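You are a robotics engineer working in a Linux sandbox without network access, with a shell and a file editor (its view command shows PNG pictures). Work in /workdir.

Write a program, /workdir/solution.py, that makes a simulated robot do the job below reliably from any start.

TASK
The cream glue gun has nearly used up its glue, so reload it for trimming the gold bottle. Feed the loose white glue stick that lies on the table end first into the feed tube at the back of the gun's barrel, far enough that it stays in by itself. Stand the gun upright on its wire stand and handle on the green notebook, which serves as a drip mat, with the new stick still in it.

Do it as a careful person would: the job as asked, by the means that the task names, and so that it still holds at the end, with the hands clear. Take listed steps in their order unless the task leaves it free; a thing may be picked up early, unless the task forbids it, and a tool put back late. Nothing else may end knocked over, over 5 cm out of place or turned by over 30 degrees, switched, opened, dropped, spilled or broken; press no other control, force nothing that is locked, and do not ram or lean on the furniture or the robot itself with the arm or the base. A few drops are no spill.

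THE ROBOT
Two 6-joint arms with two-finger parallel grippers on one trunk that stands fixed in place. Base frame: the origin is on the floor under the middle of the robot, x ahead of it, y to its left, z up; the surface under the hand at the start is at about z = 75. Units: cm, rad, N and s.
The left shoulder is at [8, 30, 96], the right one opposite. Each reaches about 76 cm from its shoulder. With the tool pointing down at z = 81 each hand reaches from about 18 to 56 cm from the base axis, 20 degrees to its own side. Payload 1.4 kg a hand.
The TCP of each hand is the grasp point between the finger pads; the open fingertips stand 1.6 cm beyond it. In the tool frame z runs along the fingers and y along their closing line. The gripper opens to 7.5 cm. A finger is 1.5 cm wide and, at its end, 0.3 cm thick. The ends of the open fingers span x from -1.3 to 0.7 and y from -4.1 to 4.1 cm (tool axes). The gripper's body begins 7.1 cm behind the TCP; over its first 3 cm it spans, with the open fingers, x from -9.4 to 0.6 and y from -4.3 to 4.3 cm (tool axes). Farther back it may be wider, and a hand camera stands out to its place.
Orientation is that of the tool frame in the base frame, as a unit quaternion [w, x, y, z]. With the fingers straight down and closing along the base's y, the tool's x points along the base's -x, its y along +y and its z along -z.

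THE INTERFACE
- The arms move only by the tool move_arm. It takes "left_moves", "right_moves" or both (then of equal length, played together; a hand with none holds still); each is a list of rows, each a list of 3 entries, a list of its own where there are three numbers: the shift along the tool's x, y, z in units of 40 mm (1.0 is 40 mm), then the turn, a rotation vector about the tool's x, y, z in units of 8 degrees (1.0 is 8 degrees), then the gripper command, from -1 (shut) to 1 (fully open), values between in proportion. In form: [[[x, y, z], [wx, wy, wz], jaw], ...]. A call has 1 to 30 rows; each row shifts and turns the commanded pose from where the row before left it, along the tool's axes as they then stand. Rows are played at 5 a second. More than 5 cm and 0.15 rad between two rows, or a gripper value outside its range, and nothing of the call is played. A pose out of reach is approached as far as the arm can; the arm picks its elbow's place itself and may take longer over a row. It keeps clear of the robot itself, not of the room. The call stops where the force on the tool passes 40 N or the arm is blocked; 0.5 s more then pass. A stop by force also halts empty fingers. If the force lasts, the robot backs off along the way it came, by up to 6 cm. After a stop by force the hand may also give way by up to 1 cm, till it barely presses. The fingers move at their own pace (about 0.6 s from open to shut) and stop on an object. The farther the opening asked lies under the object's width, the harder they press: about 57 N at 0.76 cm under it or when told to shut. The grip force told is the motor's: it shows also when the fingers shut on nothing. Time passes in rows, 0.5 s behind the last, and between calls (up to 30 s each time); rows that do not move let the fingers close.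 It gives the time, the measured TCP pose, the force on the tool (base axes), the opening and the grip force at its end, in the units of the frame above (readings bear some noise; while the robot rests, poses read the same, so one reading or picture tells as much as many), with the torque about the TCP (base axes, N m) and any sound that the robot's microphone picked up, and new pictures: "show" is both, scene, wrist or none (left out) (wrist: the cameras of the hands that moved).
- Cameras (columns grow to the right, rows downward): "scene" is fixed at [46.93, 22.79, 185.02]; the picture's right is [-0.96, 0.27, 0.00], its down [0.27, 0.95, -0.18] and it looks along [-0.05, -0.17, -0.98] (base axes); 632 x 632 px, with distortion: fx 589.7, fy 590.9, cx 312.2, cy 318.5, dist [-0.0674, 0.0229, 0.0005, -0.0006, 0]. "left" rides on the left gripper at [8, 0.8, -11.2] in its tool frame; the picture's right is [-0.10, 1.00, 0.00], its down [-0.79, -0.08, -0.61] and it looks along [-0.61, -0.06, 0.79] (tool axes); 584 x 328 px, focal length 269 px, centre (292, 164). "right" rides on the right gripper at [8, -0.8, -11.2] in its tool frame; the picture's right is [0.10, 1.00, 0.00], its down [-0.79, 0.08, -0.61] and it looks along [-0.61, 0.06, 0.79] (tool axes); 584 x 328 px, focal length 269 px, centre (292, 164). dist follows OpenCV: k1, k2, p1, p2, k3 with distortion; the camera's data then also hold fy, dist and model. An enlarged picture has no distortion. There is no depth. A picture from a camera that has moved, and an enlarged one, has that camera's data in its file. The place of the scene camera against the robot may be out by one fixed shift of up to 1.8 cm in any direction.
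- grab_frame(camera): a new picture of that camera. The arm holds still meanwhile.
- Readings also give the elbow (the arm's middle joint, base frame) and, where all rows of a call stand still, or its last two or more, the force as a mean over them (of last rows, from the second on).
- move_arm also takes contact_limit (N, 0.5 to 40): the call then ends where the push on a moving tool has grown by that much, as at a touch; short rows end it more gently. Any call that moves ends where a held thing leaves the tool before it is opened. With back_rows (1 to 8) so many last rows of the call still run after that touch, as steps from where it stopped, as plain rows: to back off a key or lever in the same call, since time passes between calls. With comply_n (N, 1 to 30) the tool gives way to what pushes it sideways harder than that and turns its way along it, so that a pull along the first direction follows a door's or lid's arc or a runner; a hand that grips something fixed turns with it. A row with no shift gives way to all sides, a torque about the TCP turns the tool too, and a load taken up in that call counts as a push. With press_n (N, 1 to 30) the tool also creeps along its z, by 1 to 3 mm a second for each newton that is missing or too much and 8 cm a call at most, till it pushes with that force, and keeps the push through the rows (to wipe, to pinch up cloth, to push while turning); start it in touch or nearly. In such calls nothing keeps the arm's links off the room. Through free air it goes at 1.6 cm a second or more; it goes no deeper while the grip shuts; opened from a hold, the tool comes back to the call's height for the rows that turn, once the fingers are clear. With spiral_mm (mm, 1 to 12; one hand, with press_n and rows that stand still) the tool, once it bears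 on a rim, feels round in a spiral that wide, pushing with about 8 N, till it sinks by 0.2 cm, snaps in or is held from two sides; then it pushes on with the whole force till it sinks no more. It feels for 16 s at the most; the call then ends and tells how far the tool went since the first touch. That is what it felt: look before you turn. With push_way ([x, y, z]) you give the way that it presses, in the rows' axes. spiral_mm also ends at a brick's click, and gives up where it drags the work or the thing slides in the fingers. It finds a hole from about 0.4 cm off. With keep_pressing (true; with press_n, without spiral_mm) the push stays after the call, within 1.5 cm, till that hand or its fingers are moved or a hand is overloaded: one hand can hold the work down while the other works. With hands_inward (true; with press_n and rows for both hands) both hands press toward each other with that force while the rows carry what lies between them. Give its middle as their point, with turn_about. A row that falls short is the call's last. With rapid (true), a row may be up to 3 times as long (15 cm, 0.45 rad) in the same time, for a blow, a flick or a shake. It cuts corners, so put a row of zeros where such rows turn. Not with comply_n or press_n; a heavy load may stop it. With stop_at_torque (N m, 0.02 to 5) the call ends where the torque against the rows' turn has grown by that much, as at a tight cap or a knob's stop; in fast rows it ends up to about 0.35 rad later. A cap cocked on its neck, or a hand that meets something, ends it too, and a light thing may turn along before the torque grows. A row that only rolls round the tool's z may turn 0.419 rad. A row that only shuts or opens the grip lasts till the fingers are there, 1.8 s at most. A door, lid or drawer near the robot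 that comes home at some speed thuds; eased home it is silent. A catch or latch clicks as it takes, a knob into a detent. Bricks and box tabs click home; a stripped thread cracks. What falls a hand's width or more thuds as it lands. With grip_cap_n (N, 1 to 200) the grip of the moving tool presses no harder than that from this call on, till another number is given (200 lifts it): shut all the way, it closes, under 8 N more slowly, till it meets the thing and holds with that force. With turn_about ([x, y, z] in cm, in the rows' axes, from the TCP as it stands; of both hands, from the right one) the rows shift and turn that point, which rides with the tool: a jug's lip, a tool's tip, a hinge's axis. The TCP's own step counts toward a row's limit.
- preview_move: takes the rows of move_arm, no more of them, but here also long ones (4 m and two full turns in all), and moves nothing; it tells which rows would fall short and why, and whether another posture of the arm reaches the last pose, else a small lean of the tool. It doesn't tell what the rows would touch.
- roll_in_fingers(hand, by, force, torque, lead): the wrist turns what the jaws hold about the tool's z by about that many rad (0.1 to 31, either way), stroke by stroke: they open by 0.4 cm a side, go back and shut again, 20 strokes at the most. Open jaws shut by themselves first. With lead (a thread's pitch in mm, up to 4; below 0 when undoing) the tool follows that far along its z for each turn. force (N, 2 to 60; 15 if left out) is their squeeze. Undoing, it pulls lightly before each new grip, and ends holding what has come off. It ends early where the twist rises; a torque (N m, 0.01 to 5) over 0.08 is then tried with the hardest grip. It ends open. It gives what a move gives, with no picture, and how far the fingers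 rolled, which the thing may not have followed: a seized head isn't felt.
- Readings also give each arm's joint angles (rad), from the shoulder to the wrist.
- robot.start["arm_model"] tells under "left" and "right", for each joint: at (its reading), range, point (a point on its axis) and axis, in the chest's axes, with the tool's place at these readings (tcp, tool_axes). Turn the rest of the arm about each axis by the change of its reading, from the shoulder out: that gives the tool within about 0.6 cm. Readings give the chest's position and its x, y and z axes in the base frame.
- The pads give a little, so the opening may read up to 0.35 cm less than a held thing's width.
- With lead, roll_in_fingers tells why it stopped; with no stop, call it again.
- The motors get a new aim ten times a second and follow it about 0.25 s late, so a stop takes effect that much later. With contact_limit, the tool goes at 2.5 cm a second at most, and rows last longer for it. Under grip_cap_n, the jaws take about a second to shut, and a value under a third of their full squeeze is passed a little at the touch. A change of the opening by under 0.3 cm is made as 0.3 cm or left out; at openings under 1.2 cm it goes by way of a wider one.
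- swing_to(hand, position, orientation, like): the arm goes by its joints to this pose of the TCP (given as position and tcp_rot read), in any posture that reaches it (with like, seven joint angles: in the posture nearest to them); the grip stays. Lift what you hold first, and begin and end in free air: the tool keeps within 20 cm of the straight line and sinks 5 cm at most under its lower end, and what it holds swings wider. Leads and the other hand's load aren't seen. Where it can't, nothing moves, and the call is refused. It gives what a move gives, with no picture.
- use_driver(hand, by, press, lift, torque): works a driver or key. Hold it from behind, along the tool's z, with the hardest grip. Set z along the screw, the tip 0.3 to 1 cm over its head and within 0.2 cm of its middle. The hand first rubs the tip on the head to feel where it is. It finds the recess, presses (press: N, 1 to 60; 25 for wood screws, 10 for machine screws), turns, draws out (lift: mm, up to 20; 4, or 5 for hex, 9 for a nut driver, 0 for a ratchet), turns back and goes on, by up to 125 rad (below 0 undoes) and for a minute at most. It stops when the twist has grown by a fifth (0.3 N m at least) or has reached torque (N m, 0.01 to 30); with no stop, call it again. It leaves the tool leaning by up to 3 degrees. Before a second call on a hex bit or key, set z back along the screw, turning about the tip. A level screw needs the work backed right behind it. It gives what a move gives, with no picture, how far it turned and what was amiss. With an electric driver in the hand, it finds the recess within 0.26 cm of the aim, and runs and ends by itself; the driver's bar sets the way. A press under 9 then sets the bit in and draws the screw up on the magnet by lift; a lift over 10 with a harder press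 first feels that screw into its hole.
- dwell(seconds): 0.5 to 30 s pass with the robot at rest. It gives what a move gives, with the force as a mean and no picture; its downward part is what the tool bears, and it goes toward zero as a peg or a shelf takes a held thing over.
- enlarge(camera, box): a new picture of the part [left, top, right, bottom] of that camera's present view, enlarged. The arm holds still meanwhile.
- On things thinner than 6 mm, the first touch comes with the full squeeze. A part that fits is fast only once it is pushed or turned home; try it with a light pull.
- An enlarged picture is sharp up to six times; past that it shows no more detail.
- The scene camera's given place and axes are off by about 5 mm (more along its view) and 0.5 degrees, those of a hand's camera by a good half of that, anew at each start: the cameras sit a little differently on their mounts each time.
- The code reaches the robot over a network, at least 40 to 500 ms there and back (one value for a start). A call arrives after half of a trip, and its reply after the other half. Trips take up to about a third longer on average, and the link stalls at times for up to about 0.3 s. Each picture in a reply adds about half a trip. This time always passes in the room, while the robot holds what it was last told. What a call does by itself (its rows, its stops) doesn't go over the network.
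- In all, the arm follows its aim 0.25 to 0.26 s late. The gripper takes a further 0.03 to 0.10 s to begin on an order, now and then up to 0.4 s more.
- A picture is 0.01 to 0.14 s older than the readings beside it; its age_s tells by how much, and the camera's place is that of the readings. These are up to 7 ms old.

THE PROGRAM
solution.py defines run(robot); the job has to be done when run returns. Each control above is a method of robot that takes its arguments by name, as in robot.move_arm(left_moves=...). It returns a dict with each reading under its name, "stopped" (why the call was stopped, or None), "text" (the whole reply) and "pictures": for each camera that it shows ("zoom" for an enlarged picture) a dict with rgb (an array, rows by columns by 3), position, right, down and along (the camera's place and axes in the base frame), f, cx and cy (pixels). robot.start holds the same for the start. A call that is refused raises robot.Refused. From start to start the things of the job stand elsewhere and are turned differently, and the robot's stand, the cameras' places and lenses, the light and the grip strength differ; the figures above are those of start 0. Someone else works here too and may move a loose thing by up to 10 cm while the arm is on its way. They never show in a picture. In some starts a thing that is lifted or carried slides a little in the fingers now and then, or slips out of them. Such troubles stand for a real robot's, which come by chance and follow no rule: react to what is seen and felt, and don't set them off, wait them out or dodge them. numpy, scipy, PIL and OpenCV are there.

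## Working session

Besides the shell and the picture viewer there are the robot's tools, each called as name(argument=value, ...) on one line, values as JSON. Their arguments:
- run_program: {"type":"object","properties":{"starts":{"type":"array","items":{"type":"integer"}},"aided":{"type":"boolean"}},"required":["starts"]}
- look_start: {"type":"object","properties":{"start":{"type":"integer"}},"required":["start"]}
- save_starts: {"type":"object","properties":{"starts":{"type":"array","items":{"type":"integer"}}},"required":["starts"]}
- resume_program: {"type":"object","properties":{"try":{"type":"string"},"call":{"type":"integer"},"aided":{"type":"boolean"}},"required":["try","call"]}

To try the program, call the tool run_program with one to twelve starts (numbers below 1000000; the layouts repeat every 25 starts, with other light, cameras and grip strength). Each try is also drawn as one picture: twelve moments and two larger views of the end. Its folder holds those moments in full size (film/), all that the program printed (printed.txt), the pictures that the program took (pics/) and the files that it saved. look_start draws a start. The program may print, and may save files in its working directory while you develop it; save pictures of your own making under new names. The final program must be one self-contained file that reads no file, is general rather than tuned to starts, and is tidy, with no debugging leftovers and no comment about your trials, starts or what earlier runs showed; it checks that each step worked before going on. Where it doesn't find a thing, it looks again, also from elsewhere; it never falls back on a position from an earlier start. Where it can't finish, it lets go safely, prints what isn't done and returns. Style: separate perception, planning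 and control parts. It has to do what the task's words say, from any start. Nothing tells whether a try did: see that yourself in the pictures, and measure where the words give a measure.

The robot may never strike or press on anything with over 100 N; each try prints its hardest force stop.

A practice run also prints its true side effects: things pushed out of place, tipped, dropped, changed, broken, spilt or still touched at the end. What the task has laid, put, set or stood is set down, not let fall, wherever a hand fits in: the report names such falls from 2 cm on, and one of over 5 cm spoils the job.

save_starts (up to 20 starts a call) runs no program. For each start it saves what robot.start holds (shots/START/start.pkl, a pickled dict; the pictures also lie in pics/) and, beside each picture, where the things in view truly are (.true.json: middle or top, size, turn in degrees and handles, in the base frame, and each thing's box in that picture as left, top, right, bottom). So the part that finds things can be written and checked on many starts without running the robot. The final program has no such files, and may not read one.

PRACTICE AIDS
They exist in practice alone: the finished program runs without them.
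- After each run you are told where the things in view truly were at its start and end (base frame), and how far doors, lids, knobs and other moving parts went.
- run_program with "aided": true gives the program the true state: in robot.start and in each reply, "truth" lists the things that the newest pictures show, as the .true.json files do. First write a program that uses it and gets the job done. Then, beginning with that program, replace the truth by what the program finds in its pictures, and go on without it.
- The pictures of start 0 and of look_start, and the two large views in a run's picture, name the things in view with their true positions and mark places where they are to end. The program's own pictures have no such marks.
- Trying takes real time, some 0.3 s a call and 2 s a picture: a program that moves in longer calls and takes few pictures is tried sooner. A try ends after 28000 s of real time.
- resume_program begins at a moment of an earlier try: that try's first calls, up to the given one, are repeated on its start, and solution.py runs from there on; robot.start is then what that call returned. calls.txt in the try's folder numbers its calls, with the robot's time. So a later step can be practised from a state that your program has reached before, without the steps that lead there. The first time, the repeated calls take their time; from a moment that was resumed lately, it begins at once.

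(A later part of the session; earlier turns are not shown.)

```bash
cd /workdir && cat src/e_arm.py src/f_plan.py src/g_control.py
```

```text
# ======================================================================================
# Planning: what an arm can reach
# ======================================================================================

class ArmModel:
    """Kinematics of one arm: base yaw, three pitch joints, wrist yaw and roll."""

    LEAST_BEND = 0.25
    HAND_BULK = np.array([[5.0, 0, -10], [-8, 0, -8], [-2, 0, -2]])     # camera, gripper's body, fingers

    def __init__(self, model, chest):
        used = np.linalg.norm(model["axis"], axis=1) > 0.5
        self.rest = np.array(model["at"])[used]
        self.limits = np.array(model["range"])[used]
        self.points = chest(np.array(model["point"])[used])
        self.axes = unit(np.array(model["axis"])[used]) @ chest.R.T
        self.tool = chest @ Pose(model["tcp"], Rotation.from_matrix(np.array(model["tool_axes"]).T).as_matrix())
        wrist = self.points[5] + self.axes[5] * ((self.points[4] - self.points[5]) @ self.axes[5])
        self.wrist_in_tool = self.tool.inverse()(wrist)
        ahead = np.cross(self.axes[1], EZ)
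        self.rest_bearing = np.arctan2(ahead[1], ahead[0])
        flat = np.array([[(p - self.points[0]) @ ahead, p[2]] for p in (*self.points[1:4], wrist)])
        links = np.diff(flat, axis=0)
        self.shoulder = flat[0]
        self.lengths = np.linalg.norm(links, axis=1)
        self.rest_slopes = np.arctan2(links[:, 0], links[:, 1])
        self.rest_slopes[1:] %= 2 * np.pi
        straight = self.rest[2] - (self.rest_slopes[1] - self.rest_slopes[0])
        self.limits[2, 0] = straight + self.LEAST_BEND

    def forward(self, joints):
        """The tool's pose, and a point and the direction of each joint's axis."""
        motion, points, axes = Pose([0, 0, 0]), [], []
        for point, axis, change in zip(self.points, self.axes, joints - self.rest):
            points.append(motion(point))
            axes.append(motion.R @ axis)
            motion = motion @ Pose([0, 0, 0]).turned(axis * change, point)
        return motion @ self.tool, np.array(points), np.array(axes)

    def inverse(self, pose):
        """The joint angles for this pose; for one too far off, those of the stretched arm."""
        wrist, pointing = pose(self.wrist_in_tool), pose.R[:, 2]
        out = (wrist - self.points[0]) * [1, 1, 0]
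        last_slope = np.pi - np.arctan2(pointing @ unit(out), -pointing[2])
        span = (np.array([np.linalg.norm(out), wrist[2]]) - self.shoulder
                - self.lengths[2] * np.array([np.sin(last_slope), np.cos(last_slope)]))
        upper, lower = self.lengths[:2]
        bend = np.arccos(np.clip((span @ span - upper ** 2 - lower ** 2) / (2 * upper * lower), -1, 1))
        slope = np.arctan2(*span) - np.arctan2(lower * np.sin(bend), upper + lower * np.cos(bend))
        joints = self.rest.copy()
        joints[0] += (np.arctan2(out[1], out[0]) - self.rest_bearing) * self.axes[0, 2]
        joints[1:4] += np.diff(np.array([slope, slope + bend, last_slope]) - self.rest_slopes, prepend=0)
        for joint, column in ((4, 2), (5, 0)):
            reached, _, axes = self.forward(joints)
            axis, have, want = axes[joint], reached.R[:, column], pose.R[:, column]
            joints[joint] += np.arctan2(np.cross(have, want) @ axis, have @ want - (have @ axis) * (want @ axis))
        return joints

    def margin(self, *poses):
        """The least room that any joint has left at these poses (below 0: out of reach).

        Each cm between the hand and the shoulder, or the shelf that the arms stand on, counts as 0.1 rad.
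        """
        joints = np.array([self.inverse(pose) for pose in poses])
        bulk = np.vstack([pose(self.HAND_BULK) for pose in poses]) - self.points[1]
        off_body = min(np.linalg.norm(bulk, axis=1).min() - 10, np.maximum(bulk[:, 0] - 13, bulk[:, 2] + 6).min())
        return min((joints - self.limits[:, 0]).min(), (self.limits[:, 1] - joints).min(), 0.1 * off_body)

    def limited(self, joints):
        return np.clip(joints, self.limits[:, 0], self.limits[:, 1])

    def in_reach(self, pose):
        """This pose, shifted toward the shoulder, away from it or off the shelf as far as the arm needs."""
        inward = unit((self.points[0] - pose(self.wrist_in_tool)) * [1, 1, 0])
        shifts = [*np.outer(np.arange(-10, 25, 0.5), inward), *np.outer(np.arange(0.75, 6, 0.5), EX)]
        options = [pose.shifted(shift) for shift in sorted(shifts, key=np.linalg.norm)]
        return next((option for option in options if self.margin(option) > 0.1), pose)

    def jacobian(self, joints, point):
        """How a point that rides with the tool, and the tool's axes, move with each joint."""
        _, points, axes = self.forward(joints)
        return np.vstack([np.cross(axes, point - points).T, axes.T])

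    def route(self, start, goal):
        """Poses from start to goal: the straight way if that is in reach, else the way by the joints."""
        shares = np.linspace(0, 1, 13)[1:]
        straight = [start.toward(goal, share) for share in shares]
        steps = np.diff([self.inverse(pose) for pose in [start] + straight], axis=0)
        if self.margin(*straight) > min(0.02, self.margin(start, goal) - 0.01) and np.abs(steps).max() < 0.6:
            return [goal]
        first, last = self.inverse(start), self.inverse(goal)
        return [self.forward(first + share * (last - first))[0] for share in shares[:-1]] + [goal]


# ======================================================================================
# Planning: grasps and places
# ======================================================================================

def best(options, what):
    """The choice with the highest score among (score, choice) pairs."""
    if not options:
        raise Trouble(f"{what} is out of reach")
    return max(options, key=lambda option: option[0])[1]


def lookout(arm, place):
    """Poses high over the table: 0 is well out of the scene camera's way, the others look at the table."""
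    x, y = arm.points[0, :2]
    ahead, outward = ((26, 14), (32, -2), (38, -18), (42, 2))[place]
    tool = Pose([x + ahead, y + np.sign(y) * outward, TABLE_Z + 29.5], axes_from(-EZ, -EX))
    return arm.in_reach(tool.turned(-EY * (0.8 if place else 0.3)))


def high_over(arm, tool, height=16):
    """A pose about so high over this one; by default enough for a hand at the table to pass over the gun."""
    return arm.in_reach(tool.shifted(height * EZ))


def held_stick(lean):
    """The stick in the tool's axes, with the fingers leaning toward its tip."""
    along = np.array([np.cos(lean), 0, np.sin(lean)])
    return Pose([0, 0, 1.1], np.column_stack([EY, along, np.cross(EY, along)]))


@dataclass
class StickGrasp:
    heading: float      # of the end that will go in
    roll: float
    held: Pose

    def tool(self, stick):
        yaw = self.heading + wrapped(stick.yaw - self.heading, np.pi)
        return Pose(stick.p, turn(EZ * yaw) @ turn(EY * self.roll)) @ self.held.inverse()


def plan_stick_grasp(arm, stick, gun, obstacles, opening):
    """A grasp across the stick's middle that leaves one end free and in the hand camera's view.

    The hand needs more room on the upper part of its way down, where that camera does not guide it yet.
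    """
    hand = np.vstack([gripper_points(opening), CAMERA_POINTS])

    def clearance(poses):
        swept = gun.inverse()(np.vstack([pose(hand) for pose in poses]))
        return min(part.clearance(swept) for part in obstacles)

    options = []
    for end, roll, lean in product((0, np.pi), range(-36, 37, 6), (28, 20, 12)):
        grasp = StickGrasp(stick.yaw + end, roll * DEG, held_stick(lean * DEG))
        tool = grasp.tool(stick)
        reach = arm.margin(tool.shifted(-EZ), tool.shifted(5 * EZ))
        if reach < 0.03:
            continue
        high = high_over(arm, tool)
        room = min(clearance([high.toward(tool.shifted(5 * EZ), share) for share in np.linspace(0, 1, 6)]) - 1.0,
                   clearance([tool.shifted(2.5 * EZ), tool]) - 0.1)
        if room > 0:
            options.append((6 * min(reach, 0.3) + 1.5 * min(room, 2.5) - 0.04 * abs(roll) + 0.06 * lean
                            - 0.03 * tool(arm.wrist_in_tool)[0], grasp))
    return best(options, "the glue stick")


def feed_pose(tube, held, roll, tip):
    """The tool with the stick along the bore and its tip at this place (tube axes)."""
    return tube @ Pose(np.asarray(tip) - STICK_TIP, turn(EY * roll)) @ held.inverse()


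def feed_rolls(arm, tube, held):
    """Rolls of the feeding hand round the bore at which its camera looks on from the side, with the joints' room."""
    for roll in np.array([-75, -65, -55, 55, 65, 75]) * DEG:
        reach = arm.margin(*(feed_pose(tube, held, roll, EY * depth) for depth in (-3, 7)))
        if reach > 0.1:
            yield reach, roll


def plan_feed_roll(arm, tube, held):
    options = []
    for reach, roll in feed_rolls(arm, tube, held):
        toward_robot = (tube.R @ turn(EY * roll))[0, 2] < 0
        options.append((min(reach, 0.4) + toward_robot - 0.2 * abs(abs(roll) - 65 * DEG), roll))
    return best(options, "the feed tube")


def plan_gun_swing(arm, gun, grip):
    """How far askew the hand has to come to reach the gun."""
    options = []
    for swing in np.linspace(-grip.most_swing, grip.most_swing, 31):
        reach = arm.margin((gun @ grip.tool).turned(EZ * swing))
        if reach > 0.08:
            options.append((min(reach, 0.3) - 0.8 * abs(swing), swing))
    return best(options, "the glue gun")


def ease(arm, gun, grip):
    """The room that the joints have for taking or leaving the gun there; more than 0.3 rad is no better."""
    tool = gun @ grip.tool
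    return min(arm.margin(tool, tool.shifted(4 * EZ), tool.shifted(0.8 * gun.R @ grip.way_out)), 0.3)


def places_at(spots, posture):
    return [Pose.level(*spot, yaw) @ posture for spot in spots for yaw in np.arange(0, 360, 10) * DEG]


def turn_cost(gun, place):
    """Each turn of the gun drags its cord about."""
    return 0.06 * abs(wrapped(place.yaw - gun.yaw))


def plan_righting(arm, other_arm, gun, spots):
    """The next move for a fallen gun: the arm, its grip, and the place where the gun is put.

    `arm` stands it up if it can. Otherwise either arm first lays it where that can be done,
    or at least turns it a good part of the way.
    """
    righting = side_grip(gun, BARE_BARREL, -10 * DEG, 15 * DEG)
    if ease(arm, gun, righting) > 0.15:
        takes, then, posture = [(arm, righting)], TOP_GRIP, STANDING
    else:
        grips = [side_grip(gun, stretch, lean * DEG, roll * DEG)
                 for stretch, lean, roll in product((BARE_BARREL, BARE_HANDLE), (10, 25, 40), (0, -15, 15))]
        grips.append(side_grip(gun, BARE_HANDLE, 40 * DEG, 28 * DEG))     # reaches farthest
        takes, then, posture = product((arm, other_arm), grips), righting, FALLEN[int(gun.R[2, 0] < 0)]
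    places = [(max(min(ease(arm, place.shifted(miss * EX), then) for miss in (0, 1.5)), 0), place)
              for place in places_at(spots, posture)]
    goal = best([(going_on - turn_cost(gun, place), place) for going_on, place in places if going_on > 0.15],
                "a place for righting the gun")
    places = [(going_on, place) for going_on, place in places
              if stands(place) or going_on > 0.15 or turn_cost(place, goal) < turn_cost(gun, goal) - 0.02]
    options = []
    for taker, grip in takes:
        taking = ease(taker, gun, grip)
        for going_on, place in places if taking > 0.1 else []:
            room = min(taking, ease(taker, place, grip))
            if room > 0.1:
                turns = turn_cost(gun, place) + 3 * turn_cost(place, goal) * (going_on < 0.15)
                options.append((room + going_on - turns, (taker, grip, place)))
    return best(options, "the fallen glue gun")


def ease_of_feeding(arm, gun):
    """The room that the joints have for feeding a stick, however it is held, into the gun where it stands."""
    return min(max((reach for reach, _ in feed_rolls(arm, gun @ TUBE, held_stick(lean * DEG))), default=0.0)
               for lean in (12, 28))


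def plan_feed_place(holding_arm, feeding_arm, gun, spots):
    """Where to stand the gun so that it can be held and fed. A step ahead would lay its cord over its old place."""
    options = []
    for place in places_at(spots, STANDING):
        room = min(ease(holding_arm, place, TOP_GRIP), ease_of_feeding(feeding_arm, place))
        if room > 0.15:
            options.append((room - turn_cost(gun, place) - 0.02 * abs(gun.inverse()(place.p)[1] + 4), place))
    return best(options, "the feed tube")


def lies_behind(gun, stick):
    """Whether the stick lies by the gun's butt, or by the stretch of cord that swings with it."""
    return np.linalg.norm(stick.p - gun(-13 * EY)) < 9


def plan_giving_way(arm, gun, stick):
    """The gun with its butt and cord swung away from the stick, if that helps and the arm can do it."""
    if not lies_behind(gun, stick):
        return None
    front_end = max((gun.inverse() @ stick)([STICK_TIP, -STICK_TIP]), key=lambda end: end[1])
    places = [gun.turned(-np.sign(front_end[0]) * swing * DEG * EZ, gun(GUN_HOLD)) for swing in (14, 21, 28)]
    return next((place for place in places if ease(arm, place, TOP_GRIP) > 0.1), None)


def room_on_book(book, points):
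    """How far inside the notebook's edge the outermost of these points lies."""
    return (BOOK_HALF - np.abs(book.inverse()(np.atleast_2d(points))[:, :2])).min()


def plan_stand(arm, book, heading):
    """Where the gun is to stand: feet well on the notebook, nozzle over it, the hand on the robot's side."""
    options = []
    for yaw, middle in product(np.arange(0, 360, 4) * DEG, (1.6, 2.4, 3.2, 3.9)):
        gun = book @ Pose.level(0, 0, 0, yaw) @ Pose(-EY * middle)
        feet, nozzle = room_on_book(book, gun(FEET)), room_on_book(book, gun(NOZZLE))
        if feet < 1.0 or gun.R[0, 1] > -0.3:
            continue
        tool = gun @ TOP_GRIP.tool
        reach = arm.margin(tool.shifted(-2 * EZ), tool.shifted(9 * EZ).turned(-0.2 * gun.R[:, 0]))
        if reach > 0.03:
            options.append((min(feet, 2.2) + 0.7 * min(nozzle, 1.3) + 6 * min(reach, 0.3)
                            - 0.2 * abs(wrapped(gun.yaw - heading)), gun))
    return best(options, "the notebook")


# ======================================================================================
# Control: hands and cameras
# ======================================================================================

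class Hand:
    """One arm, moved to poses in the base frame."""

    FULL_GAP = 7.5
    STIFFNESS = np.array([8000.0, 8000, 8000, 1000, 1000, 1000])       # of the joints, N cm a rad
    FRICTION_PLAY = np.array([3.0, 12.0, 7.0, 7.0, 7.0, 4.5]) / 1000   # lead that a joint needs to move

    def __init__(self, robot, side):
        self.robot, self.side = robot, side
        self.reading = robot.start
        chest = Pose(robot.start["chest position"], np.array(robot.start["chest axes"]).T)
        self.model = ArmModel(robot.start["arm_model"][side], chest)
        self.aim = self.pose
        self.last_way = np.zeros(6)     # which way each joint was last told to turn
        self.opening = self.gap if robot.start[side + "_grip_force"] < 5 else 0.0

    @property
    def pose(self):
        w, x, y, z = self.reading[self.side + "_tcp_rot"]
        return Pose(self.reading[self.side + "_position"], Rotation.from_quat([x, y, z, w]).as_matrix())

    @property
    def gap(self):
        return self.reading[self.side + "_finger_gap"]

    @property
    def holding(self):
        return self.opening == 0 and self.gap > 0.5

    def rows(self, aims):
        """The rows of move_arm that lead from the present aim through these."""
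        jaw = float(np.clip(2 * self.opening / self.FULL_GAP - 1, -1, 1))
        changes = [a.inverse() @ b for a, b in zip([self.aim] + aims, aims)]
        return [[(c.p / 4).tolist(), (turn_vector(c.R) / (8 * DEG)).tolist(), jaw] for c in changes]

    def note(self, reading, aims):
        """Take in the reply to a move through these aims; tells whether all of them were played.

        After a stop the arm aims at where it is. A row that falls short ends the move at an aim
        that isn't told, so the arm is sent back to the one before.
        """
        self.reading = reading
        change = self.model.inverse(aims[-1]) - self.model.inverse(self.aim)
        self.last_way = np.where(np.abs(change) > 0.002, np.sign(change), self.last_way)
        short_row = re.search(r"out of reach.*?row (\d+)", reading["text"])
        if reading["stopped"]:
            self.aim = self.pose
        elif short_row:
            self.reset_aim([self.aim, *aims][int(short_row[1]) - 1])
        else:
            self.aim = aims[-1]
        return not (reading["stopped"] or short_row)

    def reset_aim(self, aim):
        """Command a near pose outright: rows only say how the aim is to change."""
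        self.aim = aim
        x, y, z, w = Rotation.from_matrix(aim.R).as_quat().tolist()
        with suppress(self.robot.Refused):
            self.reading = self.robot.swing_to(hand=self.side, position=aim.p.tolist(), orientation=[w, x, y, z],
                                               like=list(self.reading[self.side + "_joint angles"]))

    def follow(self, poses, step=2.5, rest=0, helper=None):
        """Command the tool through these poses, `step` cm a row. Tells whether all rows were played.

        `helper` is the other hand with a pose that it is to go to meanwhile.
        """
        aims = []
        for pose in poses:
            start = aims[-1] if aims else self.aim
            count = max(1, int(np.ceil(max(start.distance(pose) / step, start.angle(pose) / min(0.13, 0.05 * step)))))
            aims += [start.toward(pose, (i + 1) / count) for i in range(count)]
        ways = {self: aims}
        if helper is not None:
            other, goal = helper
            ways[other] = [other.aim.toward(goal, (i + 1) / len(aims)) for i in range(len(aims))]
        for first in range(0, len(aims) + rest, 30):
            legs = {hand: (way + way[-1:] * rest)[first:first + 30] for hand, way in ways.items()}
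            reading = self.robot.move_arm(**{hand.side + "_moves": hand.rows(leg) for hand, leg in legs.items()})
            if not all([hand.note(reading, leg) for hand, leg in legs.items()]):
                return False
        return True

    def move(self, goal, step=2.5, rest=0):
        return self.follow(self.model.route(self.aim, goal), step, rest)

    def rise(self, height, step=2.5):
        return height <= 0 or self.move(self.model.in_reach(self.aim.shifted(EZ * height)), step)

    def park(self, place=0):
        """Go up, clear of what stands on the table, and then to a lookout."""
        self.rise(TABLE_Z + 21 - self.pose.p[2])
        self.move(lookout(self.model, place))

    def set_opening(self, opening):
        self.opening = opening
        return self.follow([self.aim], rest=2)

    def nudge(self, goal):
        """One step toward a near pose, with the lead that the joints' friction takes."""
        joints = self.model.inverse(self.pose)
        change, lead = self.model.inverse(goal) - joints, self.model.inverse(self.aim) - joints
        way = np.sign(change) * (np.abs(change) > 0.002)
        lead += change + 0.8 * self.FRICTION_PLAY * way * (way != self.last_way)
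        return self.follow([self.model.forward(self.model.limited(joints + lead))[0]], 1.0)

    def settle(self, goal, tolerance=0.2, tries=4, most_lag=4.5):
        """Work off what friction and load leave between the tool and its goal."""
        for _ in range(tries):
            if goal.distance(self.pose) < tolerance and goal.angle(self.pose) < 1.5 * DEG:
                return
            if self.aim.distance(self.pose) > most_lag:
                self.follow([self.pose])
                raise Trouble(f"something holds the {self.side} hand back")
            self.nudge(goal)

    def go_to(self, goal, step=2.5, tolerance=0.2):
        """Move and settle, and make sure that the tool has got there."""
        self.move(goal, step)
        self.settle(goal, tolerance)
        if self.pose.distance(goal) > 3:
            raise Trouble(f"the {self.side} hand can't get to where it is needed")

    def pressing(self, aim, force, point=(0, 0, 0)):
        """`aim` with the joints led on by as much as it takes to put this force on `point` (tool axes)."""
        joints = self.model.inverse(aim)
        lead = self.model.jacobian(joints, aim(point))[:3].T @ force / self.STIFFNESS
        return self.model.forward(self.model.limited(joints + lead))[0]

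    def press(self, aim, force, point=(0, 0, 0), helper=None):
        return self.follow([self.pressing(aim, force, point)], 0.35, rest=1, helper=helper)

    def trimmed(self, shift, point, way):
        """The aim with `point` shifted; across `way` only by the joints that slide in a stroke along it."""
        joints = self.model.inverse(self.aim)
        slopes = self.model.jacobian(joints, self.aim(point))
        rates = np.abs(np.linalg.lstsq(slopes, [*way, 0, 0, 0], rcond=None)[0])
        ease = np.minimum(1.5 * rates / self.FRICTION_PLAY, 1) ** 2 / np.linalg.norm(slopes[:3], axis=0).clip(15)
        eased, ahead = slopes[:3] * ease, way * (shift @ way)
        change = ease * np.linalg.solve(eased.T @ eased + 0.01 * np.eye(6), eased.T @ (shift - ahead))
        return self.model.forward(joints + change)[0].shifted(ahead)

    def stroke(self, aim, way, run_up=1.5):
        """Draw back and come to `aim` along `way` with the joints sliding.

        Friction then leaves the tool about the same distance off its aim each time.
        """
        joints = self.model.inverse(aim.shifted(-run_up * way))
        slack = np.clip(2 * (joints - self.model.inverse(aim)), -2 * self.FRICTION_PLAY, 2 * self.FRICTION_PLAY)
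        drawn = self.model.forward(joints + slack)[0]
        return self.follow([drawn, drawn] + [aim.shifted(-back * way) for back in np.linspace(run_up, 0, 7)], 1.5)


class Cameras:
    """Takes pictures, whole or enlarged round given points."""

    def __init__(self, robot, hands):
        self.robot = robot
        self.hands = {hand.side: hand for hand in hands}
        self.lenses = {name: self.whole(name) for name in ("scene", *self.hands)}
        self.mounts = {side: hand.pose.inverse() @ self.lenses[side].pose for side, hand in self.hands.items()}

    def whole(self, name):
        return Picture(self.robot.grab_frame(camera=name)["pictures"][name])

    def viewpoints(self):
        """Names of cameras to look with, one after the other; the free hands move in between."""
        yield "scene"
        free = [hand for hand in self.hands.values() if not hand.holding]
        for place in (0, 1):
            for hand in free:
                hand.park(place)
            yield "scene"
        for hand in free:
            for place in (1, 2, 3):
                hand.park(place)
                yield hand.side
            hand.park()

    def close_up(self, name, points, border):
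        """An enlarged picture that shows these points with `border` cm round them."""
        lens = self.lenses[name]
        if name in self.hands:
            lens.pose = self.hands[name].pose @ self.mounts[name]
        points = np.atleast_2d(points)
        pixels, room = lens.project(points), border * lens.scale(points)[:, None]
        low = np.clip((pixels - room).min(axis=0), 0, lens.size)
        high = np.clip((pixels + room).max(axis=0), 0, lens.size)
        size = lens.size * np.clip(((high - low) / lens.size).max(), 1 / 6, 1)
        corner = np.clip((low + high - size) / 2, 0, lens.size - size)
        box = [int(round(v)) for v in (*corner, *(corner + size))]
        return Picture(self.robot.enlarge(camera=name, box=box)["pictures"]["zoom"])
```

```bash
cd /workdir && sed -n 1,300p src/h_job.py
```

```text
# ======================================================================================
# Control: the work of each hand
# ======================================================================================

def need(result, problem):
    if result is None:
        raise Trouble(problem)
    return result


class StickHand:
    """The hand that feeds the stick."""

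    OPENING = 3.0
    FEED_DEPTH = BORE_DEPTH - 0.12
    MOST_PUSH = 28.0
    FLEX = 0.04     # cm a newton by which the arm's links bend, unseen by its readings

    def __init__(self, hand, eyes):
        self.hand, self.eyes = hand, eyes
        self.grasp = None
        self.found_at = None    # where the stick was at first
        self.laying = None      # the tool's pose for laying the held stick there
        self.view = None        # the hand's picture of the stick as it was picked up
        self.gauge = None       # set while the hand is at the tube
        self.roll = 0.0         # of the hand round the bore

    @property
    def has_stick(self):
        return self.hand.holding and self.hand.gap < 1.25

    def check_hold(self):
        if not self.has_stick:
            raise Trouble("the glue stick is not in the fingers")

    def find(self):
        """Look for the lying stick, with the hand out of the way."""
        self.hand.park()
        return self.eyes.find_stick()

    def choose_grasp(self, stick, gun, obstacles):
        if lies_behind(gun, stick) and self.eyes.cord_lies_by(stick):
            raise Trouble("the gun's cord lies against the glue stick")
        self.grasp = plan_stick_grasp(self.hand.model, stick, gun, obstacles, self.OPENING)
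        self.found_at = self.found_at or stick

    def pick(self, gun, obstacles):
        """Take the stick off the table, clear of these parts (in the gun's axes).

        A narrow gap shows that only the fingers' ends have it; it is then laid down and taken anew.
        A wide one shows that they have caught something else; they then open on the spot.
        """
        hand = self.hand
        for least_gap in (0.88, 0.88, 0.88, 0.6):
            stick = self.find()
            self.choose_grasp(stick, gun, obstacles)
            if self._straddle(stick):
                hand.set_opening(0)
                place = [*self.found_at.p[:2], min(hand.pose.p[2], TABLE_Z + 2)]
                self.laying = Pose(place, hand.pose.R) if self.has_stick else None
                if self.has_stick and hand.rise(5) and self.has_stick and hand.gap > least_gap:
                    self.view = self.eyes.view_of_held_stick(hand, self.grasp.held)
                    return
            say('pick failed',hand.gap)
            self.retire()
        raise Trouble("the glue stick could not be picked up")

    def _straddle(self, stick):
        """Bring the open fingers down round the stick's middle; tells whether it still lies there."""
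        hand, grasp = self.hand, self.grasp
        hand.opening = self.OPENING
        hand.move(high_over(hand.model, grasp.tool(stick)))
        for height in (5.0, 2.5):
            hand.go_to(grasp.tool(stick).shifted(EZ * height), tolerance=0.3)
            stick = self.eyes.stick_at(stick, hand.side)
            if stick is None or hand.model.margin(grasp.tool(stick).shifted(2.5 * EZ)) < 0:
                return False
        tool = grasp.tool(stick)
        hand.settle(tool.shifted(1.5 * EZ))
        hand.follow([hand.aim.shifted(EZ * (tool.p[2] - 1.3 - hand.aim.p[2]))], 0.8, rest=1)
        stick = self.eyes.stick_at(stick, hand.side)
        if stick is None:
            return False
        aside, along, _ = stick.inverse()(hand.pose(grasp.held.p))
        say('down',aside,along,_)
        return abs(aside) < 0.9 and abs(along) < 0.9

    def _with_tip_at(self, depth, away=0.0):
        """The tool with the stick along the bore, its tip this deep and so far off toward the hand's side."""
        return feed_pose(self.gauge.tube, self.gauge.held, self.roll, turn(EY * self.roll) @ [0, depth, away])

    def _come_beside_mouth(self, gun, held):
        """Bring the hand, with the stick or without, to where its camera has the tube in view."""
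        hand, with_stick = self.hand, self.hand.opening == 0
        gauge = FeedGauge(self.eyes.cameras, hand, gun, held, self.view)
        self.roll = plan_feed_roll(hand.model, gauge.tube, held)
        self.gauge = gauge
        waiting = self._with_tip_at(-3, 8)
        hand.rise(waiting.p[2] - hand.aim.p[2] - 3)
        hand.move(waiting)
        for depth, away in ((-1.8, 4.5), (-2.8, 4.0), (-1.0, 5.5), (-2.0, 3.5)):
            if with_stick:
                self.check_hold()
            hand.move(self._with_tip_at(depth, away))
            hand.settle(self._with_tip_at(depth, away), tolerance=0.4)
            if self.has_stick == with_stick and gauge.measure(with_stick):
                return gauge
        raise Trouble("the stick and the feed tube can't be made out together")

    def _line_up(self, gun):
        """Bring the stick in line with the bore, its tip just short of the mouth."""
        hand, gauge = self.hand, self._come_beside_mouth(gun, self.grasp.held)
        say('tip',gauge.tip,gauge.held(STICK_TIP),gauge.held.R[:,1])
        hand.follow([self._with_tip_at(-2.5, away) for away in (3, 0)], 1.5)
        hand.stroke(self._with_tip_at(-1.2), gauge.way)
        for _ in range(7):
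            seen = gauge.measure()
            slant = np.linalg.norm(turn_between(hand.pose.R @ gauge.held.R[:, 1], gauge.way))
            say('tip',gauge.tip,slant/DEG)
            if seen and np.linalg.norm(gauge.tip + 0.7 * EY) < 0.35 and slant < 2 * DEG:
                return
            hand.stroke(self._with_tip_at(-0.7) @ hand.pose.inverse() @ hand.aim, gauge.way)
            self.check_hold()
        raise Trouble("the stick does not line up with the feed tube")

    def enter(self, gun):
        """Dab the tip at the mouth until it is in: the bore leaves only a millimetre of play.

        If it keeps landing on the rim, spots round the middle are tried. Gives the aim at which
        the tip rests in the mouth.
        """
        self._line_up(gun)
        hand, gauge = self.hand, self.gauge
        gain, misses = np.array([0.6, 1.0, 0.6]), 0
        for _ in range(25):
            point, way = gauge.held(STICK_TIP), gauge.way
            spot = 0.12 * (misses > 1) * turn(2.4 * misses * EY) @ EX
            hand.stroke(hand.trimmed(gauge.tube.R @ (gain * (spot + 0.1 * EY - gauge.tip)), point, way), way)
            self.check_hold()
            gain = np.full(3, 0.45)
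            aside, deep, up = gauge.tip - spot
            say('dab',gauge.tip)
            if np.hypot(aside, up) > 0.1 or deep < -0.05:
                continue
            resting = hand.aim
            hand.press(resting, 3.5 * way, point)
            seen = gauge.measure()
            aside, deep, up = gauge.tip
            say('entered?',gauge.tip,tdepth())
            if seen and deep > 0.03 and np.hypot(aside, up) < (0.22 if deep > 0.17 else 0.11):
                return resting
            hand.follow([resting.shifted(-1.5 * way)], 0.8)
            hand.stroke(resting.shifted(-0.8 * way), way)
            gauge.measure()
            gain[1], misses = 1.0, misses + 1
        raise Trouble("the stick does not enter the feed tube")

    def push(self, resting, holder):
        """Push the stick down the bore, no harder than it takes, with the gun held against it."""
        hand, gauge = self.hand, self.gauge
        point, way = gauge.held(STICK_TIP), gauge.way
        start = hand.pose(point)

        def lean(force):
            aim = resting.shifted(way * ((hand.pose(point) - start) @ way))
            hand.press(aim, force * way, point, holder.bracing(-force * way))

        force = force_when_seen = 4.0
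        limit, depth = self.MOST_PUSH, gauge.tip[1]
        for _ in range(40):
            lean(force)
            self.check_hold()
            progress = gauge.tip[1] - self.FLEX * (force - force_when_seen) - depth
            depth += progress
            if depth > 2.6 and progress > 0.1 and gauge.measure(with_stick=False):
                force_when_seen, depth = force, gauge.tip[1]
            say('push',force,progress,depth,'true',tdepth(),gauge.tip)
            if progress > 0.3 and depth > 1.5 and force > 6:
                limit = min(force + 4, self.MOST_PUSH)
            missing = self.FEED_DEPTH - depth
            home = missing < 0.1 + 0.2 * progress or (missing < 0.28 and progress < 0.08)
            if home or force >= limit:
                break
            force += np.clip(5 * (min(0.5 * missing + 0.06, 0.8) - progress), -3, 2)
        for share in (0.35, 0.0):
            lean(share * force)
        if depth < 1.0:
            raise Trouble("the stick does not go down the feed tube")

    def leave_stick(self):
        """Open the fingers and draw them off the stick sideways."""
        hand = self.hand
        hand.set_opening(self.OPENING)
        clear = hand.aim.shifted(-4 * hand.aim.R[:, 2])
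        hand.follow([clear], 1.0)
        hand.move(clear.shifted(-4 * clear.R[:, 2] - 7 * self.gauge.way))
        self.gauge = None

    def regrip(self, gun, depth):
        """Take the stick, which is this deep in the tube, 4.5 cm behind the mouth. Gives the aim there."""
        hand = self.hand
        hand.opening = self.OPENING
        gauge = self._come_beside_mouth(gun, held_stick(28 * DEG).shifted(-0.6 * EZ))
        for away in (3, 0):
            hand.go_to(self._with_tip_at(0.5, away), 1.5)
        gauge.measure(with_stick=False)
        hand.settle(self._with_tip_at(0.5))
        hand.set_opening(0)
        self.check_hold()
        gauge.measure(with_stick=False)
        gauge.held = gauge.held @ Pose(EY * (depth - gauge.tip[1]))
        return hand.aim

    def retire(self):
        """Leave the stick in the tube or lay it back, if it is still held, and take the hand out of the way."""
        hand = self.hand
        if self.gauge is not None:
            if hand.holding and self.gauge.tip[1] > 0.5:
                self.leave_stick()
            else:
                hand.follow([hand.pose.shifted(-5 * self.gauge.way)], 1.0)
        for height, step in ((16, 2.5), (2, 2.0), (-1, 0.6)):
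            if hand.holding and self.laying:
                hand.move(hand.model.in_reach(self.laying.shifted(EZ * height)), step)
        self.gauge = None
        if hand.opening == 0:
            hand.set_opening(self.OPENING)
        hand.park()


class GunHand:
    """A hand that holds and carries the gun."""

    CARRY_HEIGHT = 22.0     # lifts the cord clear of what it lies on

    def __init__(self, hand, eyes):
        self.hand, self.eyes = hand, eyes
        self.grip = None
        self.gun = None         # as the scene camera last saw it
        self.seen_from = None   # the tool's pose at that time
        self.resting = None     # the aim at which the hand just holds the gun on the ground
        self.places = []        # while the gun is lifted: where it can be put down

    def check_hold(self):
        if not self.hand.holding:
            raise Trouble("the glue gun has slipped out of the fingers")

    def tool_for(self, gun):
        """The tool's pose that puts the held gun there."""
        hold = self.grip.tool.p
        return self.seen_from.turned(turn_vector(gun.R @ self.gun.R.T)).shifted(gun(hold) - self.gun(hold))

    def sight(self, ground=None, least_evidence=20):
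        """See how the gun lies in the hand; tells whether it showed. `ground` is the height that it rests at.

        Where the hand hides too much of it, it is taken to have followed the hand.
        """
        now, then = self.hand.pose, self.seen_from
        expected = self.gun.turned(turn_vector(now.R @ then.R.T), self.gun(self.grip.tool.p)).shifted(now.p - then.p)
        if ground is not None:
            expected = expected.shifted(EZ * (ground - underside(expected)))
        seen = self.eyes.held_gun(expected, self.grip, least_evidence)
        self.gun, self.seen_from = seen or expected, now
        return seen is not None

    def take(self, gun, grip):
        """Grip the gun where it rests, without lifting it."""
        hand, hold = self.hand, grip.tool.p
        felt = ahead = gun      # in the frame of the hand's readings
        swing = plan_gun_swing(hand.model, gun, grip)
        self.gun, self.grip = gun, grip

        def tool(back):
            return (felt @ grip.tool).turned(EZ * swing).shifted(back * gun.R @ grip.way_in)

        hand.opening = grip.opening
        hand.rise(TABLE_Z + 19 - hand.pose.p[2])
        hand.move(high_over(hand.model, hand.model.in_reach(tool(12)), 5))
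        for back, reach, trust in ((12, 3.0, 1.0), (7, 1.0, 0.6)):
            short_of_it = hand.model.in_reach(tool(back))
            hand.move(short_of_it)
            hand.settle(short_of_it, tolerance=0.4)
            ahead = need(self.eyes.gun_ahead(hand.side, ahead, reach), "the glue gun is not where it was")
            felt = felt.shifted(trust * (ahead(hold) - felt(hold)))
            swing = plan_gun_swing(hand.model, felt, grip)
        hand.go_to(tool(0), 1.5)
        self.seen_from = hand.pose
        if not self.sight(underside(gun), least_evidence=8) or np.linalg.norm(self.gun(hold) - gun(hold)) > 1.5:
            raise Trouble("the glue gun is not where it was")
        hand.set_opening(grip.width + 0.9)
        hand.set_opening(0)
        say('gripped',hand.gap)
        if abs(hand.gap - grip.width) > 0.6:
            raise Trouble("the fingers did not shut squarely on the gun")
        self.gun = gun.turned(EZ * swing, gun(hold))
        self.straighten(underside(gun))

    def straighten(self, ground):
        """Turn the hand until the gun rests squarely on the ground, which has this height."""
        for turns_left in (3, 2, 1, 0):
```

```bash
cd /workdir && sed -n 301,600p src/h_job.py
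```

```text
            seen = self.sight(ground)
            settled = at_rest(self.gun, ground)
            if not seen or not turns_left or self.gun.angle(settled) < 3 * DEG:
                break
            self.hand.nudge(self.tool_for(settled))
        self.resting = self.hand.aim

    def swivel(self, swing):
        """Turn the gun where it stands, round the fingers."""
        self.hand.follow([self.hand.aim.turned(EZ * swing)], 0.8)
        self.straighten(underside(self.gun))

    def bracing(self, force):
        """This hand and its aim for holding against a push; the table takes a part of it."""
        return self.hand, self.hand.pressing(self.resting, 0.6 * force * [1, 1, 0])

    def lift(self):
        """Take the gun off the ground, and make sure that the grip is as good as it was."""
        gap = self.hand.gap
        self.places = [at_rest(self.gun, underside(self.gun))]
        if not stands(self.gun):    # butt first: the other way, the table would throw the slide switch on its side
            self.hand.follow([self.hand.pose, self.hand.pose.shifted(EZ - 1.2 * self.gun.R[:, 1])], 1.0)
        self.hand.rise(9, 2.0)
        say('lifted',gap,self.hand.gap,gt())
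        self.check_hold()
        if self.hand.gap < gap - 0.4:
            raise Trouble("the glue gun has slid in the fingers")

    def carry_to(self, place):
        """Bring the lifted gun over this place, the higher the farther it has to go and turn."""
        hand, tool = self.hand, self.tool_for(place)
        height = min(self.CARRY_HEIGHT, 7 + np.linalg.norm((tool.p - hand.pose.p)[:2]) + 7 * tool.angle(hand.pose))
        top = Pose([*hand.aim.p[:2], tool.p[2] + height], hand.aim.R)
        for pose in (top, tool.shifted(EZ * height), tool.shifted(EZ * 9)):
            hand.move(hand.model.in_reach(pose), 2.0)
            self.check_hold()
        self._hover(place)

    def _hover(self, place):
        """Hold the gun squarely a little over its place, however it hangs in the fingers."""
        goal = place.shifted(3.5 * EZ)
        for _ in range(4):
            seen = self.sight()
            offset = np.linalg.norm(self.gun(FEET) - goal(FEET), axis=1).max()
            if seen and self.gun.angle(goal) < 3 * DEG and offset < 0.8:
                return
            self.hand.settle(self.tool_for(goal), tolerance=0.3, tries=3, most_lag=9)
            self.check_hold()

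    def lower(self, place):
        """Let the gun down until it sinks no more. Pressing it down would drag its stand, which folds."""
        hand, tool = self.hand, self.tool_for(place)
        self.places[1:] = [place]
        stalls = 0
        for _ in range(20):
            height = hand.pose.p[2]
            hand.nudge(Pose([*tool.p[:2], height - 0.7], tool.R))
            self.check_hold()
            stalls = stalls + 1 if height - hand.pose.p[2] < 0.2 else 0
            say('lower',hand.pose.p-tool.p,height-hand.pose.p[2],gt())
            if stalls >= (1 if hand.pose.p[2] < tool.p[2] + 1.5 else 2):
                break
        hand.press(hand.pose, -EZ)
        say('rested',hand.pose.p-tool.p,gt())
        if abs(hand.pose.p[2] - tool.p[2]) > 3.5:
            raise Trouble("the gun did not come to rest at the height of its place")
        self.sight(underside(place))
        self.resting = hand.aim

    def shift_to(self, place):
        self.lift()
        self.carry_to(place)
        self.lower(place)
        self.places = []

    def let_go(self):
        """Take the strain off the resting gun, open the fingers and draw them off it."""
        hand = self.hand
        self.places = []
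        if hand.holding:
            hand.press(hand.pose, -1.5 * EZ)
            hand.set_opening(hand.gap + 0.6)
        elif hand.opening == 0:
            hand.rise(3, 1.2)
        hand.set_opening(self.grip.opening)
        if hand.pose.p[2] < TABLE_Z + 16:
            hand.move(hand.model.in_reach(hand.aim.shifted(self.gun.R @ self.grip.way_out)), 1.2)
        self.grip = None
        hand.park()

    def retire(self):
        """Put the gun on the nearest known place if it is lifted, and take the hand out of the way."""
        if self.grip is None:
            return
        if self.hand.holding and self.places:
            place = min(self.places, key=self.hand.pose.distance)
            with suppress(Trouble):
                self.carry_to(place)
                self.lower(place)
        self.let_go()


# ======================================================================================
# The job
# ======================================================================================

class Job:
    """Looks how things stand, does what is still missing, and looks again."""

    ROUNDS = 24
    PATIENCE = 8        # how often the same trouble may come up
    FIRM_DEPTH = 3.3

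    def __init__(self, robot):
        self.failures = (Trouble, robot.Refused)
        left, right = Hand(robot, "left"), Hand(robot, "right")
        self.eyes = Eyes(Cameras(robot, [left, right]))
        self.holder, self.helper = GunHand(left, self.eyes), GunHand(right, self.eyes)
        self.feeder = StickHand(right, self.eyes)
        self.found_at = None    # where the gun was at first
        self.pushes = 0         # how often the stick was pushed into the tube
        self.placings = 0       # how often the gun was carried to the notebook
        self.depth = None       # of the new stick in the tube, once it is there
        self.stood_at = None    # where the gun was let go on the notebook

    @property
    def is_loaded(self):
        """The stick is well down the tube, or as far as several pushes got it."""
        return bool(self.depth) and (self.depth > self.FIRM_DEPTH or self.pushes >= 3)

    def run(self):
        troubles = []
        for _ in range(self.ROUNDS):
            try:
                if self.work():
                    print(f"Done: the stick is {self.depth:.1f} cm deep in the gun, which stands on the notebook.")
                    return
            except self.failures as trouble:
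                print(f"Trouble: {trouble}.")
                for worker in (self.helper, self.feeder, self.holder):
                    with suppress(*self.failures):
                        worker.retire()
                troubles.append(str(trouble))
                if troubles.count(troubles[-1]) == self.PATIENCE:
                    break
        print("Not done:", "the gun was not seen to stand on the notebook." if self.depth else
              "the stick is not in the gun, and the gun is not on the notebook.")

    def work(self):
        """One round; tells whether it found nothing left to do."""
        eyes = self.eyes
        gun = (self.stood_at and eyes.gun_at(self.stood_at)) or eyes.find_gun()
        self.found_at, self.stood_at = self.found_at or gun, None
        if not stands(gun):
            self.right_gun(gun)
            return False
        depth = eyes.stick_depth(gun) if self.pushes else None
        self.depth = self.depth if depth and self.is_loaded else depth
        book = eyes.find_book()
        if self.is_loaded:
            if room_on_book(book, gun(GUN_HOLD)) > 0 and gun.p[2] < book.p[2] - 0.5:
                gun = need(eyes.gun_at(gun.shifted(EZ * BOOK_HEIGHT)), "the glue gun is not where it was")
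            say('final',room_on_book(book, gun(FEET)),room_on_book(book, gun(NOZZLE)))
            if room_on_book(book, gun(FEET)) > 0.3 and (room_on_book(book, gun(NOZZLE)) > 0 or self.placings >= 2):
                if gun.R[2, 1] < -3.5 * DEG:
                    raise Trouble("the gun's wire stand has folded")
                return True
            self.holder.take(gun, TOP_GRIP)
        else:
            self.load(gun)
        self.stand_gun(book)
        return False

    def on_bare_table(self, plan, gun):
        """What this plan for moving the gun gives with the barest spots that it can use."""
        arms = self.holder.hand.model, self.helper.hand.model
        *choices, widest = self.eyes.find_free_spots(gun, self.found_at)
        for spots in choices:
            with suppress(Trouble):
                return plan(*arms, gun, spots)
        return plan(*arms, gun, widest)

    def right_gun(self, gun):
        """Stand the fallen gun up, or lay it where that can be done."""
        taker, grip, place = self.on_bare_table(plan_righting, gun)
        worker = self.holder if taker is self.holder.hand.model else self.helper
        say('righting',worker.hand.side,grip.tool.p,grip.tool.R[:,2],place.p,place.yaw/DEG,place.tilt/DEG)
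        worker.take(gun, grip)
        worker.shift_to(place)
        worker.let_go()

    def free_stick(self, gun):
        """The lying stick. If it can't be seen or got at, the gun is moved aside for the next round."""
        stick = None
        try:
            stick = self.feeder.find()
            self.feeder.choose_grasp(stick, gun, GUN)
            return stick
        except Trouble:
            self.move_aside(gun, stick)
            raise

    def move_aside(self, gun, stick):
        """Swivel the gun away from the stick if that will do, or else stand it elsewhere."""
        holder = self.holder
        place = stick and plan_giving_way(holder.hand.model, gun, stick)
        if place:
            holder.take(gun, TOP_GRIP)
            holder.swivel(wrapped(place.yaw - holder.gun.yaw))
            return
        place = self.on_bare_table(plan_feed_place, gun)
        if place.distance(gun) > 7 and not self.placings:
            holder.take(gun, TOP_GRIP)
            holder.shift_to(place)

    def load(self, gun):
        """Feed the stick into the standing gun, which the other hand holds against the push."""
        holder, feeder = self.holder, self.feeder
        tried_before = feeder.grasp is not None
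        if self.depth:
            holder.take(gun, TOP_GRIP)
        elif gun.inverse()(self.free_stick(gun).p)[1] > -11 or tried_before:    # the holding hand may be in the way
            feeder.pick(gun, GUN)
            feeder.hand.park()
            holder.take(gun, TOP_GRIP)
        else:
            holder.take(gun, TOP_GRIP)
            feeder.pick(holder.gun, GUN + [TOP_GRIP.hand])
        if ease_of_feeding(feeder.hand.model, holder.gun) < 0.15:
            holder.shift_to(self.on_bare_table(plan_feed_place, gun))
        while not self.is_loaded:
            resting = feeder.regrip(holder.gun, self.depth) if self.depth else feeder.enter(holder.gun)
            self.pushes += 1
            feeder.push(resting, holder)
            feeder.leave_stick()
            holder.sight(underside(holder.gun))
            self.depth = self.eyes.stick_depth(holder.gun)
            need(self.depth, "the stick did not stay in the feed tube")
        feeder.retire()

    def stand_gun(self, book):
        """Carry the held gun to the notebook, and let go once it stands well on it."""
        holder, eyes = self.holder, self.eyes
        book = eyes.follow_book(book)
        stand = plan_stand(holder.hand.model, book, holder.gun.yaw)
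        holder.lift()
        self.placings += 1
        for least_room in (0.8, 0.8, 0.5, 0.4):
            say('stand',stand.p,stand.yaw/DEG,room_on_book(book,stand(FEET)),room_on_book(book,stand(NOZZLE)))
            holder.carry_to(stand)
            book = eyes.follow_book(book)
            if self.fits(stand, book, least_room):
                holder.lower(stand)
                book = eyes.follow_book(book)
                if self.fits(holder.gun, book, least_room):
                    holder.let_go()
                    self.stood_at = Pose.level(*holder.gun.p[:2], book.p[2], holder.gun.yaw)
                    return
            stand = plan_stand(holder.hand.model, book, holder.gun.yaw)
        raise Trouble("the gun does not come to stand squarely on the notebook")

    @staticmethod
    def fits(gun, book, least_room):
        return (gun.tilt < 7 * DEG and room_on_book(book, gun(FEET)) > least_room
                and room_on_book(book, gun(NOZZLE)) > 8 * (least_room - 0.8))


def run(robot):
    Job(robot).run()
```

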